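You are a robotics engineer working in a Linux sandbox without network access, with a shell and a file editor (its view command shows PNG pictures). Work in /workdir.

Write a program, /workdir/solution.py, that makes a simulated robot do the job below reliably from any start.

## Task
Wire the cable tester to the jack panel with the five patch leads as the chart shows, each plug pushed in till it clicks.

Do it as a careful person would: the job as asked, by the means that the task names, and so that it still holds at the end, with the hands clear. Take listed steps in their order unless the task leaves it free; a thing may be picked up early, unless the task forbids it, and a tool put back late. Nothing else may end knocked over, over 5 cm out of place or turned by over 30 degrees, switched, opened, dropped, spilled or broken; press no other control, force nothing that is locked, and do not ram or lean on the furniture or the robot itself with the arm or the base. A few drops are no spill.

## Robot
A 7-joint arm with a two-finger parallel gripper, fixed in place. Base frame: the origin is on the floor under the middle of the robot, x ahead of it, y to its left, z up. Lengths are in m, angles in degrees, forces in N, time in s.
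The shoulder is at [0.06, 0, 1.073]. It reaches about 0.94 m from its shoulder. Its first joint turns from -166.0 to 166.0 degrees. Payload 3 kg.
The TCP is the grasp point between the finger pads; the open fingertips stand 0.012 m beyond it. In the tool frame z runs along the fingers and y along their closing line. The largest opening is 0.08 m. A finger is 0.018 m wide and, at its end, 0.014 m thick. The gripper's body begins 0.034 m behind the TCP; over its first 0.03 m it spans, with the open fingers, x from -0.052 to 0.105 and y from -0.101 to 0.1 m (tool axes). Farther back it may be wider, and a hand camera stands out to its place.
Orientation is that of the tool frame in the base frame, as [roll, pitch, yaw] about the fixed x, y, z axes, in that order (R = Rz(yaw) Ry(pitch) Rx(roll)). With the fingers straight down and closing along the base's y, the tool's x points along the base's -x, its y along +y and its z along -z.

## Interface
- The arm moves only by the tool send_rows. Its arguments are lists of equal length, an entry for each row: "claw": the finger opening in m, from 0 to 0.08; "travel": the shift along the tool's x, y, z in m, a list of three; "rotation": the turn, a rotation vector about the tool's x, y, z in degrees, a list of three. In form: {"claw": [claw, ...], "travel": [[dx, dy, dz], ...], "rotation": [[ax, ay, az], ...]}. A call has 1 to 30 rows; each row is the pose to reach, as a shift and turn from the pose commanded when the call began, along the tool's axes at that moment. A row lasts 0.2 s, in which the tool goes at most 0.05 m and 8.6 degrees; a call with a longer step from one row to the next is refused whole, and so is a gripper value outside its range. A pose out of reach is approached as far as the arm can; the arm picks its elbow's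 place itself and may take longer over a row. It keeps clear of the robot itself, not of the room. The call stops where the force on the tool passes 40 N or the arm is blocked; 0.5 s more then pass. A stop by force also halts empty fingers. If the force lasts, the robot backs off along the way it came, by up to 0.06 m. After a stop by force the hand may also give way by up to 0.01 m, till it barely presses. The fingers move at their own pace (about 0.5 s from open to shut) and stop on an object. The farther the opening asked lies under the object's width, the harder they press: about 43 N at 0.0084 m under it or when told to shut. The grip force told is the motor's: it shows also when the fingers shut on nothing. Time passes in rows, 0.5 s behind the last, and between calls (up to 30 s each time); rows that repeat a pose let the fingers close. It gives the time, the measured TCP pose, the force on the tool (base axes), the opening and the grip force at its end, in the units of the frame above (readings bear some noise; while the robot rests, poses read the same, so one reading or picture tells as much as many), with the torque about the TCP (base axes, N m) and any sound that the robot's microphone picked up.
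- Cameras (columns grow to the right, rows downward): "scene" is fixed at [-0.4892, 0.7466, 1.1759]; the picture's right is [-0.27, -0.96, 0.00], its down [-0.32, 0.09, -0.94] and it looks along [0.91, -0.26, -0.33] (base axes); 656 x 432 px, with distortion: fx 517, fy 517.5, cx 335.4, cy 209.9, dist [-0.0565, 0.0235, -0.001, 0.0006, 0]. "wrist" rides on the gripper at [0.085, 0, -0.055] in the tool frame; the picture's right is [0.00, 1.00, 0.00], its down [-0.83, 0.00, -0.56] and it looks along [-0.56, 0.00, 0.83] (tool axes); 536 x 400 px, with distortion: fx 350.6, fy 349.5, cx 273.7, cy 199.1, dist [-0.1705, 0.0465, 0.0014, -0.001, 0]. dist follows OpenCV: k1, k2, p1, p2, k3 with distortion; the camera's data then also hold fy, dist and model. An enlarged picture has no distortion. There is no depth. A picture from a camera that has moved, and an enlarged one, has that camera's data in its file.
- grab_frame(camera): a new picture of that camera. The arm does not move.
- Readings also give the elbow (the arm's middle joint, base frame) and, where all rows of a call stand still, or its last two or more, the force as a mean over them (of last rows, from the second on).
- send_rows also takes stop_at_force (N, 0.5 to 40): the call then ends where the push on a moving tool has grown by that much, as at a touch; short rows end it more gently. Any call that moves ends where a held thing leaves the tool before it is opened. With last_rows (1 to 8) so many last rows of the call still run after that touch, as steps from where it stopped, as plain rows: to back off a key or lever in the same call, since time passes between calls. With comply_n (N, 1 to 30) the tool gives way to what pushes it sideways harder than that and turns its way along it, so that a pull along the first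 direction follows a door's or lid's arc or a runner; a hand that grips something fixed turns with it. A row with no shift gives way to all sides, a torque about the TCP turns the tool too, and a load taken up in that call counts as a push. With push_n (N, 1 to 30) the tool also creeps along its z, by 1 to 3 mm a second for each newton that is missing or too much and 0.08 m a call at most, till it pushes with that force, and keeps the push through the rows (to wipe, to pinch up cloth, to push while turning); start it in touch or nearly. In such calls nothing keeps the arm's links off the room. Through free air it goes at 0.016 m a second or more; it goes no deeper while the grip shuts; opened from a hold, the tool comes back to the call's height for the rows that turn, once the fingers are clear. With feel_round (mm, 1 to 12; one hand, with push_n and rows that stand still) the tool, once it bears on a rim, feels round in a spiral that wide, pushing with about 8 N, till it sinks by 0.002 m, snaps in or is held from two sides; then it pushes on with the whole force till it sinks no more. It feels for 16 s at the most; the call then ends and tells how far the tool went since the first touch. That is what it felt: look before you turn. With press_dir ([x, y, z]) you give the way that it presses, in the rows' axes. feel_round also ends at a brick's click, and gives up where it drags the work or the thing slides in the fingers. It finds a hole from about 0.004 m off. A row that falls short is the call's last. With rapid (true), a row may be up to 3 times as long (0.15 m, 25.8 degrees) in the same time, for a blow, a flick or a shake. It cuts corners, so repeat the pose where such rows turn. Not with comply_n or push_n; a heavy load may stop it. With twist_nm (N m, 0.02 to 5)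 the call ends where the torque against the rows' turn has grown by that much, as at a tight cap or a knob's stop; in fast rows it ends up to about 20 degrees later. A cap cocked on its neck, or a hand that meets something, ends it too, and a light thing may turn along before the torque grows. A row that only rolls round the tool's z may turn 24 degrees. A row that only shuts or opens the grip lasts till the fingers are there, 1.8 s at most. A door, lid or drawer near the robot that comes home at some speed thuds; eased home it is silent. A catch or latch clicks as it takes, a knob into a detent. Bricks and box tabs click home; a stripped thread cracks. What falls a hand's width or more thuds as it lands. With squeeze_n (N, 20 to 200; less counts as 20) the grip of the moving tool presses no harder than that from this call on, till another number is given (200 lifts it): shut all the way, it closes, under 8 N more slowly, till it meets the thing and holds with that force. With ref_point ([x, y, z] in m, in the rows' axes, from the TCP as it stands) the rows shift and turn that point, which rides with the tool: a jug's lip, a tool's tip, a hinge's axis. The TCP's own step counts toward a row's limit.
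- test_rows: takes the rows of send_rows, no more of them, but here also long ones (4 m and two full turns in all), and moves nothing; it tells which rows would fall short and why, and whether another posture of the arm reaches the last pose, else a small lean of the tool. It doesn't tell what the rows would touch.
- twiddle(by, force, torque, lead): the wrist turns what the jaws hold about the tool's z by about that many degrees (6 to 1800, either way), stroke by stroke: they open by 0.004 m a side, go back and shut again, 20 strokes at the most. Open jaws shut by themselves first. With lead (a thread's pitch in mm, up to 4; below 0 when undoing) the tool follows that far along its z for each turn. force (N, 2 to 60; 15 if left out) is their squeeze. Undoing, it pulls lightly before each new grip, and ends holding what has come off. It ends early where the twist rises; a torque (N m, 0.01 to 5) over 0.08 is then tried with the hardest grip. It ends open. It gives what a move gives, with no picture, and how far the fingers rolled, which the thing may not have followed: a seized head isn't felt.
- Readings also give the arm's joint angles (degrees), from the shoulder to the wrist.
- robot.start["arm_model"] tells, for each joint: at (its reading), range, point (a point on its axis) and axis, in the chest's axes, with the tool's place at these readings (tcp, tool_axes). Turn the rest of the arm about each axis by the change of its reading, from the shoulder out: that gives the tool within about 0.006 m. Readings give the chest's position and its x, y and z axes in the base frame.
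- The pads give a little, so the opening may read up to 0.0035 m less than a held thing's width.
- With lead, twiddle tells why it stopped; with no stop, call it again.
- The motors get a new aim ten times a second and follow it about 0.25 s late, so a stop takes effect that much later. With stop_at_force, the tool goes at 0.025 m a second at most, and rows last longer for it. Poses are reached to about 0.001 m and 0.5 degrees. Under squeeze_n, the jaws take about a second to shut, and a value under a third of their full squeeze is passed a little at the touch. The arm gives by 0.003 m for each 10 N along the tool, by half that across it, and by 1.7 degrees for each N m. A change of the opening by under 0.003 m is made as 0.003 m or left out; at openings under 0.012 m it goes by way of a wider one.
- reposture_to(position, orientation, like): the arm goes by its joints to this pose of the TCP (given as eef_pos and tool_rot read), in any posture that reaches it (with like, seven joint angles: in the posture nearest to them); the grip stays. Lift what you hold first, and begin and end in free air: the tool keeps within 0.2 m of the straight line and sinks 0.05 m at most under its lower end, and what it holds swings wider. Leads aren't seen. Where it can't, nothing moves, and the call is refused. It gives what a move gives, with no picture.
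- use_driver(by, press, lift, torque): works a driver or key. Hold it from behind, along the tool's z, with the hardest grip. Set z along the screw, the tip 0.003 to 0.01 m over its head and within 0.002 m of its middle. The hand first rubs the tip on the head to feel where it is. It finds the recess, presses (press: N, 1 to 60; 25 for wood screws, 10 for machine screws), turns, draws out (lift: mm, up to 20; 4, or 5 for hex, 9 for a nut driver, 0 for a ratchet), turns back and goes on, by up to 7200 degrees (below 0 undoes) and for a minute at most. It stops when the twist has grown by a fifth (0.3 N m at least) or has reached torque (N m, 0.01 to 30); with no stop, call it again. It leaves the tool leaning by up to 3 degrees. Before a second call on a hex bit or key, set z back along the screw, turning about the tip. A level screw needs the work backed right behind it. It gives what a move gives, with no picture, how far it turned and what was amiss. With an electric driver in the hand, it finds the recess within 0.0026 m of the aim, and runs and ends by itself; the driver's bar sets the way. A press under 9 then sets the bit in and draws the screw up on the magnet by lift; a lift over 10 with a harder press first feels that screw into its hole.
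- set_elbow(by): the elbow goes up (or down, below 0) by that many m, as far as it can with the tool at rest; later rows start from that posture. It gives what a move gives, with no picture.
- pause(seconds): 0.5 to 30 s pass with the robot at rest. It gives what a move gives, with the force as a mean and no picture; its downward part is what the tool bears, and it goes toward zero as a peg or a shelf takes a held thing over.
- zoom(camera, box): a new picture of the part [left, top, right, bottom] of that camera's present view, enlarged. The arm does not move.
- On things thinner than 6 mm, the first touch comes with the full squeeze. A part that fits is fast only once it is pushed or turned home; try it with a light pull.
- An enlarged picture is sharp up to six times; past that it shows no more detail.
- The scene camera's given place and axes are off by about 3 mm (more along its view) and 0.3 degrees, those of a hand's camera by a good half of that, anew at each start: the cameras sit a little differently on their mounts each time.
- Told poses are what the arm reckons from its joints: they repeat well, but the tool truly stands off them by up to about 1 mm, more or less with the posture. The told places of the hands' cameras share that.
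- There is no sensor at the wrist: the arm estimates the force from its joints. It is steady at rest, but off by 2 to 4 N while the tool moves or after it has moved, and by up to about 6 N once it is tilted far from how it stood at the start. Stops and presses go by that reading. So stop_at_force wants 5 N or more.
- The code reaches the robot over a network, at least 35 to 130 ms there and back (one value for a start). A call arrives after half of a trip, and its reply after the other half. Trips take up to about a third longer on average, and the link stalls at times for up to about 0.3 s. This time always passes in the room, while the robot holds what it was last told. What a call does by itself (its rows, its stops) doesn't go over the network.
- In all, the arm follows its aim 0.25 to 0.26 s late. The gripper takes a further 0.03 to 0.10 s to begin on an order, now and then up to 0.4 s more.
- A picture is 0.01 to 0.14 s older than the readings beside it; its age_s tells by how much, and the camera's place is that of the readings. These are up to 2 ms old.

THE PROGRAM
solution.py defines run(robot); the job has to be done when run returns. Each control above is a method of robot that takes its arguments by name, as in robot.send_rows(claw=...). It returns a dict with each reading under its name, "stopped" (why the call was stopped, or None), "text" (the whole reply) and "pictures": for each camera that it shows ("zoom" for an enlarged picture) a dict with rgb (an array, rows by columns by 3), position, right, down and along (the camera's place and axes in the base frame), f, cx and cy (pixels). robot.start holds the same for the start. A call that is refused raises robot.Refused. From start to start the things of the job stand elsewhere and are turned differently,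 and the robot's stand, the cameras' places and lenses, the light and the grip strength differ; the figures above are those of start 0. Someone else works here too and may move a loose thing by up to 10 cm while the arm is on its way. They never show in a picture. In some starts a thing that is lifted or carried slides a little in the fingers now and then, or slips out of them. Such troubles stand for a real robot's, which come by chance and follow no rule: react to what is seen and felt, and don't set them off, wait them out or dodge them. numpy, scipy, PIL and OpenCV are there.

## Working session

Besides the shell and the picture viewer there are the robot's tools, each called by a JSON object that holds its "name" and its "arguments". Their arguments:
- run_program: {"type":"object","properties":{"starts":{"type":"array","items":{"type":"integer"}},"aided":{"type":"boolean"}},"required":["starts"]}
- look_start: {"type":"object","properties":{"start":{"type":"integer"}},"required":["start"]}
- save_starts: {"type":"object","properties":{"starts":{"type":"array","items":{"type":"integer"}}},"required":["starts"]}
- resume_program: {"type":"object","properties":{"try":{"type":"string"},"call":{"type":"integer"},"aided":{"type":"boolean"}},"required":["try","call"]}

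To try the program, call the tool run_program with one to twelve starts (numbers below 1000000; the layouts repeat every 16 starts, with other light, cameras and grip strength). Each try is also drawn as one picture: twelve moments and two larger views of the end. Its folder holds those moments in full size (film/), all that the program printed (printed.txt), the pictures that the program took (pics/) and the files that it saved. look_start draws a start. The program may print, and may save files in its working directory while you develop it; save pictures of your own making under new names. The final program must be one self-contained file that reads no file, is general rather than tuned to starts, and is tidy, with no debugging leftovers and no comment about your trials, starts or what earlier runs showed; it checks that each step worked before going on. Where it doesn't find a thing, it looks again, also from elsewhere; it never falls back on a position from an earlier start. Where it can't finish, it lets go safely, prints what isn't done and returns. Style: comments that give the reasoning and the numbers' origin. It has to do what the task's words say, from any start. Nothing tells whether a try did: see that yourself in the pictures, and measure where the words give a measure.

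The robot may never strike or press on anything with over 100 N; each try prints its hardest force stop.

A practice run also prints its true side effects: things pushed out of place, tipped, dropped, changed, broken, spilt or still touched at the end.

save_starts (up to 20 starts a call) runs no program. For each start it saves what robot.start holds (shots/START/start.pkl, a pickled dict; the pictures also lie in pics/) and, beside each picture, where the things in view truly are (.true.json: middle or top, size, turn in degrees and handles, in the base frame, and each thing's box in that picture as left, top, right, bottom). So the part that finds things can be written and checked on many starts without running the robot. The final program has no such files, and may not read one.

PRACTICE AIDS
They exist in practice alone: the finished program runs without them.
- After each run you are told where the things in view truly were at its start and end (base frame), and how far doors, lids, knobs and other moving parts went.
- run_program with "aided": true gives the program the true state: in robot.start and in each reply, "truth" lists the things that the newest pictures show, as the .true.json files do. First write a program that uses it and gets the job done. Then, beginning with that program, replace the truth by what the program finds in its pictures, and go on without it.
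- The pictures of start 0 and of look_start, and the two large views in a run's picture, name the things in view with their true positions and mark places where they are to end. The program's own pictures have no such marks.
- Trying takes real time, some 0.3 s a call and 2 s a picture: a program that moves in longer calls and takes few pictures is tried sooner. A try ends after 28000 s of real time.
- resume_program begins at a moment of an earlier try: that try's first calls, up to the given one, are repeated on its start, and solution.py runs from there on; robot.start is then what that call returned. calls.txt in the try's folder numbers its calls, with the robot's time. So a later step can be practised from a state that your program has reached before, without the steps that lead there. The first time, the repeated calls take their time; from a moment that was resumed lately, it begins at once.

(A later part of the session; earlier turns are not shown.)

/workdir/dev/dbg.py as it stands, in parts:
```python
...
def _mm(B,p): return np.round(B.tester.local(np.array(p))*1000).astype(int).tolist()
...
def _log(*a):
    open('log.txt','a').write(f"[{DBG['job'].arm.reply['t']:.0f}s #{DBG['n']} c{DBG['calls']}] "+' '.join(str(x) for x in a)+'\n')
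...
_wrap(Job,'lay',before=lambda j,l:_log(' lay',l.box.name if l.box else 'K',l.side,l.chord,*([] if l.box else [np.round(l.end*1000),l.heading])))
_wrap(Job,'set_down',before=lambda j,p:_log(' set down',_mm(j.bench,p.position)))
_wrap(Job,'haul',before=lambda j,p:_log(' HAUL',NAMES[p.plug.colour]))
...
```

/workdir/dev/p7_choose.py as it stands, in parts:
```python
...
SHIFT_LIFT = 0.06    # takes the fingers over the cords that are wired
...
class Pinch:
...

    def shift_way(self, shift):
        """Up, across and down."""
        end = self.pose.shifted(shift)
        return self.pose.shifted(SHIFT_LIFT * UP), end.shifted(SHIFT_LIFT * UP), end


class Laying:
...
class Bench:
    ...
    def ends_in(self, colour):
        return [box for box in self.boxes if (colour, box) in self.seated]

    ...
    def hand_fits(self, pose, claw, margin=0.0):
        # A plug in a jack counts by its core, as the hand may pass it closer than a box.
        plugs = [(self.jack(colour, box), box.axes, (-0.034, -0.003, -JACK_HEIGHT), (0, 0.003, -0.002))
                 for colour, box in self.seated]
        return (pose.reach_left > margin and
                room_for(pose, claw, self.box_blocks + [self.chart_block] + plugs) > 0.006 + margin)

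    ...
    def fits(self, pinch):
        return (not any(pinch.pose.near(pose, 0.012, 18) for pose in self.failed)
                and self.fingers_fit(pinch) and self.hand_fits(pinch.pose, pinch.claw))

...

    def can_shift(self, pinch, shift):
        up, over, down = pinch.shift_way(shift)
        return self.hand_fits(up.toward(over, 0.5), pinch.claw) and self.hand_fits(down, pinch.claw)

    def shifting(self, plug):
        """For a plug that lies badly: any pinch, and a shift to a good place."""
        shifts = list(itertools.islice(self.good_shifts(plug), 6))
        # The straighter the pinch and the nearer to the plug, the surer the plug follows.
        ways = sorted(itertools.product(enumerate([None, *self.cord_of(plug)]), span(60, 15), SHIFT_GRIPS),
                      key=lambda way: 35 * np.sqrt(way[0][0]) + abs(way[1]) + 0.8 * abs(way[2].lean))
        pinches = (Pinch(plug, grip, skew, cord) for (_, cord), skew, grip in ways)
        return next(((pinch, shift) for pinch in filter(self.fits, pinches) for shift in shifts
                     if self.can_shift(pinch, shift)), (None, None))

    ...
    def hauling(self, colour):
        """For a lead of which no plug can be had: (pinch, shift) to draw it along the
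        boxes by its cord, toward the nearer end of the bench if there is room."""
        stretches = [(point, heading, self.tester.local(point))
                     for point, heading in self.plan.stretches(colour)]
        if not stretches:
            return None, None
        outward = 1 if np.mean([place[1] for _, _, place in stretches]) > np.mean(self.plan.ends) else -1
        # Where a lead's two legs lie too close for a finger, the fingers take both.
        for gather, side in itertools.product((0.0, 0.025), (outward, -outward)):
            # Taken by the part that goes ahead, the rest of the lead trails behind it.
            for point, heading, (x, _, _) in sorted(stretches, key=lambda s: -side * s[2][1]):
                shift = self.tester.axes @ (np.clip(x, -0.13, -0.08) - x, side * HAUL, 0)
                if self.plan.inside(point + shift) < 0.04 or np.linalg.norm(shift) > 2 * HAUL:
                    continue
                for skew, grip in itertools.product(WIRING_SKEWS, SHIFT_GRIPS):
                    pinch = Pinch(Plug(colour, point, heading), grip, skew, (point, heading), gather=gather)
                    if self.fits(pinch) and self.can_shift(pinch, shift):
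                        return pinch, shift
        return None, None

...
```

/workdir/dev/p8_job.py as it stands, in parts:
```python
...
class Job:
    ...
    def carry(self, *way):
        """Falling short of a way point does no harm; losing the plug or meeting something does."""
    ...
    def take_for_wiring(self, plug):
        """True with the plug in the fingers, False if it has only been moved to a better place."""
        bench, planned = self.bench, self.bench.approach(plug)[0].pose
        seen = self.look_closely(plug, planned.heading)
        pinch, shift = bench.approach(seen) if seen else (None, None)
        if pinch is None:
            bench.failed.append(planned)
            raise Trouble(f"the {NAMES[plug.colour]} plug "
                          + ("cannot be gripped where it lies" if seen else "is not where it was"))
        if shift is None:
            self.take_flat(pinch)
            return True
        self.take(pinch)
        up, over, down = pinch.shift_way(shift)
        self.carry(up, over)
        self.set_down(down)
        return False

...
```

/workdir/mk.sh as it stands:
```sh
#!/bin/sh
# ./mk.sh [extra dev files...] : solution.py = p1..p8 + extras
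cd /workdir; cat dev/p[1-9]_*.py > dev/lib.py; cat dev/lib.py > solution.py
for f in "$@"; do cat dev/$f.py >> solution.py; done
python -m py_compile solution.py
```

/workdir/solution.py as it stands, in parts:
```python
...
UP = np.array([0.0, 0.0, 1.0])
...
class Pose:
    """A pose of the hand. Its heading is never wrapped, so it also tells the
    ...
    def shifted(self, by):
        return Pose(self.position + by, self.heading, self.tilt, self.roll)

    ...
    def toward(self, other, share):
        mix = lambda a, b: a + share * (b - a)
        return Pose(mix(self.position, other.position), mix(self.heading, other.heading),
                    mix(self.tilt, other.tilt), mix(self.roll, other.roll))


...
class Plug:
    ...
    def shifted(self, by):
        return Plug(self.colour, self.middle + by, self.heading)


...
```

```bash
cd /workdir; python - <<'E'
p='dev/p7_choose.py';s=open(p).read()
def rep(a,b):
    global s
    assert s.count(a)==1,a
    s=s.replace(a,b)
rep('''
    def shift_way(self, shift):
        """Up, across and down."""
        end = self.pose.shifted(shift)
        return self.pose.shifted(SHIFT_LIFT * UP), end.shifted(SHIFT_LIFT * UP), end
''','')
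rep('''    def can_shift(self, pinch, shift):
        up, over, down = pinch.shift_way(shift)
        return self.hand_fits(up.toward(over, 0.5), pinch.claw) and self.hand_fits(down, pinch.claw)
''','''    def shift_way(self, pinch, shift):
        """The hand's poses up, across and down; None if there is no room for them."""
        # The pads turn a plug by their skew, and a lead that is in no jack swings round with
        # it, perhaps over the bench's edge. So the hand turns back as it rises, if it can.
        pose = pinch.pose
        for back in (0,) if self.ends_in(pinch.plug.colour) else (pinch.skew, 0):
            up = Pose(pose.position + SHIFT_LIFT * UP, pose.heading - back, pose.tilt)
            over, down = up.shifted(shift), up.shifted(shift - SHIFT_LIFT * UP)
            if all(self.hand_fits(p, pinch.claw)
                   for p in (down, up.toward(over, 0.5), up, pose.toward(up, 0.5))):
                return up, over, down
        return None
''')
rep("if self.can_shift(pinch, shift)), (None, None))","if self.shift_way(pinch, shift)), (None, None))")
rep("if self.fits(pinch) and self.can_shift(pinch, shift):","if self.fits(pinch) and self.shift_way(pinch, shift):")
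open(p,'w').write(s)
p='dev/p8_job.py';s=open(p).read()
rep('''        up, over, down = pinch.shift_way(shift)
        self.carry(up, over)''','''        up, over, down = bench.shift_way(pinch, shift)
        self.carry(up, over)''')
rep("        up, over, down = pinch.shift_way(shift)\n","        up, over, down = self.bench.shift_way(pinch, shift)\n")
open(p,'w').write(s)
s=open('dev/dbg.py').read()
rep("_log(' set down',_mm(j.bench,p.position))","_log(' set down',_mm(j.bench,p.position),'turned',round(p.heading-j.held.pose.heading))")
open('dev/dbg.py','w').write(s)
E
./mk.sh dbg e_g; grep -n "can_shift\|shift_way" solution.py
```

```text
1238:    def shift_way(self, pinch, shift):
1259:                     if self.shift_way(pinch, shift)), (None, None))
1283:                    if self.fits(pinch) and self.shift_way(pinch, shift):
1634:        up, over, down = bench.shift_way(pinch, shift)
1649:        up, over, down = self.bench.shift_way(pinch, shift)
```

{"name": "resume_program", "arguments": {"try": "079_start612", "call": 372}}

```text
start 612: the program ran to its end; ended at 1512 s after 241 calls; force stops 0; side effects: none; picture: runs/082_start612/film.png
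truly, at the start (base frame, m): red patch lead middle [0.297, 0.478, 0.743]; red patch plug middle [0.188, 0.401, 0.746], turned 114.0 degrees; red patch plug middle [0.166, 0.452, 0.746], turned 114.0 degrees; yellow patch lead middle [0.31, 0.413, 0.745]; yellow patch plug middle [0.292, 0.279, 0.747], turned 155.0 degrees; yellow patch plug middle [0.241, 0.303, 0.746], turned 155.0 degrees; white patch lead middle [0.342, 0.307, 0.743]; white patch plug middle [0.436, 0.212, 0.746], turned -147.0 degrees; white patch plug middle [0.389, 0.182, 0.746], turned -147.0 degrees; blue patch lead middle [0.758, 0.095, 0.744]; blue patch plug middle [0.712, -0.028, 0.746], turned 145.0 degrees; blue patch plug middle [0.663, 0.0, 0.746], turned 147.0 degrees; grey patch lead middle [0.801, 0.003, 0.744]; grey patch plug middle [0.813, -0.132, 0.746], turned 174.0 degrees; grey patch plug middle [0.758, -0.12, 0.746], turned 173.0 degrees
truly, at the end (base frame, m): red patch lead middle [0.442, 0.173, 0.774]; red patch plug middle [0.617, 0.114, 0.785], turned -46.0 degrees; red patch plug middle [0.382, 0.35, 0.785], turned -43.0 degrees; yellow patch lead middle [0.374, 0.203, 0.764]; yellow patch plug middle [0.356, 0.375, 0.785], turned -44.0 degrees; yellow patch plug middle [0.541, 0.191, 0.785], turned -46.0 degrees; white patch lead middle [0.383, 0.196, 0.757]; white patch plug middle [0.516, 0.216, 0.785], turned -46.0 degrees; white patch plug middle [0.407, 0.324, 0.785], turned -43.0 degrees; blue patch lead middle [0.466, 0.119, 0.766]; blue patch plug middle [0.432, 0.299, 0.785], turned -45.0 degrees; blue patch plug middle [0.643, 0.088, 0.785], turned -45.0 degrees; grey patch lead middle [0.427, 0.132, 0.759]; grey patch plug middle [0.458, 0.274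, 0.785], turned -45.0 degrees; grey patch plug middle [0.567, 0.165, 0.785], turned -45.0 degrees
Trying again, as the blue plug lay on its side.
Trying again, as the blue plug lay on its side.
missing []
```

```bash
cd /workdir && cat mk.sh && ls dev old && ls runs | tail -8
```

```text
#!/bin/sh
# ./mk.sh [extra dev files...] : solution.py = p1..p8 + extras
cd /workdir; cat dev/p[1-9]_*.py > dev/lib.py; cat dev/lib.py > solution.py
for f in "$@"; do cat dev/$f.py >> solution.py; done
python -m py_compile solution.py
dev:
b_2.py
b_all.py
b_cage.py
b_e.py
b_hook.py
b_lad.py
b_over.py
b_p.py
b_park.py
b_piv.py
b_r.py
b_s.py
b_t.py
b_top.py
b_u.py
b_v.py
b_y.py
base.py
brief.py
closeset.py
common.py
dbg.py
e1.py
e10.py
e2.py
e20.py
e21.py
e3.py
e30.py
e31.py
e4.py
e5.py
e6.py
e7.py
e8.py
e9.py
e_g.py
e_res.py
e_x.py
ebase.py
exp.sh
held.pkl
ik.py
jl.py
lib.py
mkres.py
mont.py
p1_geom.py
p2_arm.py
p3_boxes.py
p4_plan.py
p5_see.py
p6_chart.py
p7_choose.py
p8_job.py
res.py
show.py
showc.py
sub.py
sumr.py
t_across.py
t_all.py
t_chart.py
t_choose.py
t_close.py
t_close2.py
t_close3.py
t_col.py
t_depth.py
t_depth2.py
t_face.py
t_fing.py
t_fing2.py
t_gl.py
t_h1.py
t_haul.py
t_held.py
t_lab.py
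t_lay.py
t_map.py
t_open.py
t_pale.py
t_park.py
t_pl.py
t_plug.py
t_rep.py
t_roll.py
t_room.py
t_room2.py
t_seat.py
tablay.py
tabside.py
tri.py

old:
dev_077
dev_ctx10
dev_ctx11
dev_ctx12
dev_ctx13
dev_ctx14
dev_ctx6
dev_ctx7
dev_ctx8
dev_ctx9
sol_051.py
sol_056.py
sol_059.py
sol_071.py
sol_072.py
sol_074.py
sol_075.py
sol_078_final.py
079_start614
079_start615
079_start654321
079_start77777
079_start900007
080_start612
081_start612
082_start612
```

```bash
cd /workdir && ls runs/082_start612 && cat runs/082_start612/printed.txt | cut -c1-220 | head -80; for f in dev/p*.py; do diff -q $f old/dev_077/$(basename $f); done
```

```text
001_L.pkl
002_L.pkl
003_L.pkl
004_L.pkl
005_L.pkl
006_L.pkl
007_L.pkl
008_L.pkl
009_L.pkl
010_L.pkl
011_L.pkl
012_L.pkl
013_L.pkl
014_L.pkl
015_L.pkl
016_L.pkl
017_L.pkl
018_L.pkl
019_L.pkl
020_L.pkl
021_L.pkl
022_L.pkl
023_L.pkl
024_L.pkl
025_L.pkl
026_L.pkl
027_L.pkl
028_L.pkl
029_L.pkl
030_L.pkl
031_L.pkl
032_L.pkl
033_L.pkl
034_L.pkl
035_L.pkl
036_L.pkl
037_L.pkl
038_L.pkl
039_L.pkl
040_L.pkl
041_L.pkl
042_L.pkl
043_L.pkl
calls.txt
film
film.png
joints.txt
log.txt
pics
printed.txt
solution.py
Trying again, as the blue plug lay on its side.
Trying again, as the blue plug lay on its side.
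missing []
Files dev/p7_choose.py and old/dev_077/p7_choose.py differ
Files dev/p8_job.py and old/dev_077/p8_job.py differ
```

```bash
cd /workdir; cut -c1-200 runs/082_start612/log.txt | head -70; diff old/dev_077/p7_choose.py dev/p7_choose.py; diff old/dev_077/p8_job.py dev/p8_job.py
```

```text
[966s #4 c8] survey 3 seated rT rP yT yP wT wP gT gP  | b[-124,-402]h-165 b[-124,-427]h-159
[966s #4 c8]  HAUL blue
[979s #5 c11]  take blue 0 0 skew 0 cord twist 65
[989s #5 c19]   w 0.006 F 43.5 dz 0.0 [-8,38,4,117,-7,25,-60]
[997s #5 c21]  set down [-97, -517, -31] turned 0
[1012s #8 c32] survey 3 seated rT rP yT yP wT wP gT gP  | b[-129,-541]h-141 b[-132,-519]h-163
[1029s #9 c37]  close blue sc 0.92 moved [0. 0.]
[1029s #9 c37]  take blue 0 0 skew 60  twist -25
[1039s #9 c44]   w 0.0136 F 43.2 dz -0.3 [-13,46,0,99,0,35,24]
[1042s #9 c45]  set down [-102, -560, -26] turned -60
[1094s #16 c66] survey 7 seated rT rP yT yP wT wP gT gP  | b[-103,-582]h-68
[1118s #17 c69]  close blue sc 0.92 moved [0.7 0.3]
[1118s #17 c69]  take blue 0 25 skew 0  twist -7
[1127s #17 c75]   w 0.0122 F 43.0 dz -0.5 [-6,50,-6,104,3,2,7]
[1130s #17 c77]  take blue 0 25 skew 0  twist -7 roll 20.0
[1133s #17 c81] STOPPED send_rows ['stop_at_force'] stopped in row 9: the force on the tool changed by as much as was asked; the commanded pose now lies on the row's line, as far alo [0.5, 0.7, -0.2] 
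[1139s #17 c84]   w 0.0122 F 42.7 dz -0.3 [-34,52,24,103,21,2,-20]
[1142s #17 c86]  take blue 0 25 skew 0  twist -7 roll -20.0
[1152s #17 c94]   w 0.012 F 43.0 dz 0.7 [15,54,-28,101,-20,11,35]
[1156s #17 c97] PRINT Trying again, as the blue plug lay on its side.
[1197s #24 c113] survey 7 seated rT rP yT yP wT wP gT gP  | b[-102,-584]h-64
[1219s #25 c116]  close blue sc 0.93 moved [0.7 0.2]
[1219s #25 c116]  take blue 0 25 skew 0  twist -3
[1228s #25 c122]   w 0.0122 F 42.7 dz 0.1 [-4,50,-6,102,22,3,-14]
[1230s #25 c124]  take blue 0 25 skew 0  twist -2 roll 20.0
[1240s #25 c133]   w 0.0122 F 42.9 dz 0.3 [-26,51,17,100,47,8,-44]
[1240s #25 c133]  lay K 1 0.14 [-30. 300.] 195
[1265s #25 c139]  set down [-23, 302, -27] turned 255
[1271s #25 c143] PRINT Trying again, as the blue plug lay on its side.
[1288s #28 c154] survey 3 seated rT rP yT yP wT wP gT gP  | b[-24,287]h169 b[65,195]h-105
[1305s #29 c159]  close blue sc 0.93 moved [-0.6  0.4]
[1305s #29 c159]  take blue 0 25 skew 0  twist 139
[1314s #29 c165]   w 0.0136 F 42.7 dz -0.4 [64,39,7,111,13,52,-154]
[1314s #29 c165]  lay tester 1.0 0.28
[1339s #29 c173] STOPPED send_rows ['push_n', 'feel_round', 'press_dir'] stopped in row 3: it sank and bears again, or is held from two sides; the commanded pose is now the measured one [-1.5, -0.7, 0
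[1344s #29 c173]   push 30 4 True [24.9  0.2  1.2] [58,28,-30,147,-51,-23,40] 
[1395s #36 c192] survey 7 seated rT rP yT yP wT wP gT gP bT  | 
[1395s #36 c192]  UNPLUG blue tester
[1420s #36 c198] HEARD ['heard: pop']
[1422s #36 c198]  lay tester -1 0.28
[1448s #36 c207]   push 30 4 True [23.3 -0.6  1.5] [45,25,2,130,134,-2,-132] 
[1452s #36 c210]   short [-212.   57.   85.] 25 [2,12,52,124,164,-33,-169]
[1466s #39 c217] survey 3 seated rT rP yT yP wT wP gT gP bT  | b[-81,-311]h-47
[1476s #40 c220]  close blue sc 0.94 moved [ 0.8 -0.7]
[1476s #40 c220]  take blue 0 25 skew 15  twist 5
[1485s #40 c226]   w 0.0136 F 42.7 dz -0.6 [-8,36,17,142,17,-22,-25]
[1497s #40 c231]   push 30 4 True [23.1  0.5  0.6] [-26,36,31,130,-1,2,-47] 
[1512s #43 c241] survey 3 seated rT rP yT yP wT wP gT gP bT bP  | 
32c32,33
<     """How the fingers come down on a plug, or on its cord at a (point, heading)."""
---
>     """How the fingers come down on a plug, or on its cord at a (point, heading).
>     With `gather`, they also take in what lies of the same lead so far to each side."""
34c35
<     def __init__(self, plug, grip, skew, cord=None, roll=0):
---
>     def __init__(self, plug, grip, skew, cord=None, roll=0, gather=0.0):
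35a37
>         self.gather = gather
42c44
<             thick = 0.004
---
>             thick = 0.004 + 2 * gather
51,55d52
<     def shift_way(self, shift):
<         """Up, across and down."""
<         end = self.pose.shifted(shift)
<         return self.pose.shifted(SHIFT_LIFT * UP), end.shifted(SHIFT_LIFT * UP), end
< 
202c199
<         beside = np.abs(y) > (0.007 if pinch.on_cord else np.where(x > BOOT_END, 0.014, 0.009))
---
>         own = 0.007 + pinch.gather if pinch.on_cord else np.where(x > BOOT_END, 0.014, 0.009)
205,206c202,203
<         foreign = (np.abs(y) > 0.005) & (x < 0.002) & ~alike(shown, pinch.plug.colour)
<         return (shown[beside | foreign] > 0).sum() < 3
---
>         foreign = (np.abs(y) > 0.005) & ((x < 0.002) | (pinch.gather > 0)) & ~alike(shown, pinch.plug.colour)
>         return (shown[(np.abs(y) > own) | foreign] > 0).sum() < 3
256,258c253,264
<     def can_shift(self, pinch, shift):
<         up, over, down = pinch.shift_way(shift)
<         return self.hand_fits(up.toward(over, 0.5), pinch.claw) and self.hand_fits(down, pinch.claw)
---
>     def shift_way(self, pinch, shift):
>         """The hand's poses up, across and down; None if there is no room for them."""
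>         # The pads turn a plug by their skew, and a lead that is in no jack swings round with
>         # it, perhaps over the bench's edge. So the hand turns back as it rises, if it can.
>         pose = pinch.pose
>         for back in (0,) if self.ends_in(pinch.plug.colour) else (pinch.skew, 0):
>             up = Pose(pose.position + SHIFT_LIFT * UP, pose.heading - back, pose.tilt)
>             over, down = up.shifted(shift), up.shifted(shift - SHIFT_LIFT * UP)
>             if all(self.hand_fits(p, pinch.claw)
>                    for p in (down, up.toward(over, 0.5), up, pose.toward(up, 0.5))):
>                 return up, over, down
>         return None
268c274
<                      if self.can_shift(pinch, shift)), (None, None))
---
>                      if self.shift_way(pinch, shift)), (None, None))
283c289,290
<         for side in (outward, -outward):
---
>         # Where a lead's two legs lie too close for a finger, the fingers take both.
>         for gather, side in itertools.product((0.0, 0.025), (outward, -outward)):
290,291c297,298
<                     pinch = Pinch(Plug(colour, point, heading), grip, skew, (point, heading))
<                     if self.fits(pinch) and self.can_shift(pinch, shift):
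---
>                     pinch = Pinch(Plug(colour, point, heading), grip, skew, (point, heading), gather=gather)
>                     if self.fits(pinch) and self.shift_way(pinch, shift):
193c193,194
<         if not self.holds(HELD_CORD if pinch.on_cord else HELD_AT_ALL):
---
>         least, most = HELD_CORD if pinch.on_cord else HELD_AT_ALL
>         if not self.holds((least, most + pinch.gather)):
253c254
<         up, over, down = pinch.shift_way(shift)
---
>         up, over, down = bench.shift_way(pinch, shift)
268c269
<         up, over, down = pinch.shift_way(shift)
---
>         up, over, down = self.bench.shift_way(pinch, shift)
```

```bash
cd /workdir && ./mk.sh && wc -l solution.py && awk 'length>110' solution.py | wc -l && grep -n -i -E "truth|pickle|open\(|debug|dbg|start [0-9]|run [0-9]|layout" solution.py | head -20
```

```text
1950 solution.py
0
892:# The chart's layout in lengths of a colour bar, measured in rectified pictures:
```

```bash
cd /workdir && cp solution.py old/sol_083.py && mkdir -p old/dev_083 && cp dev/p[1-8]_*.py old/dev_083/
```

```text
(no output)
```

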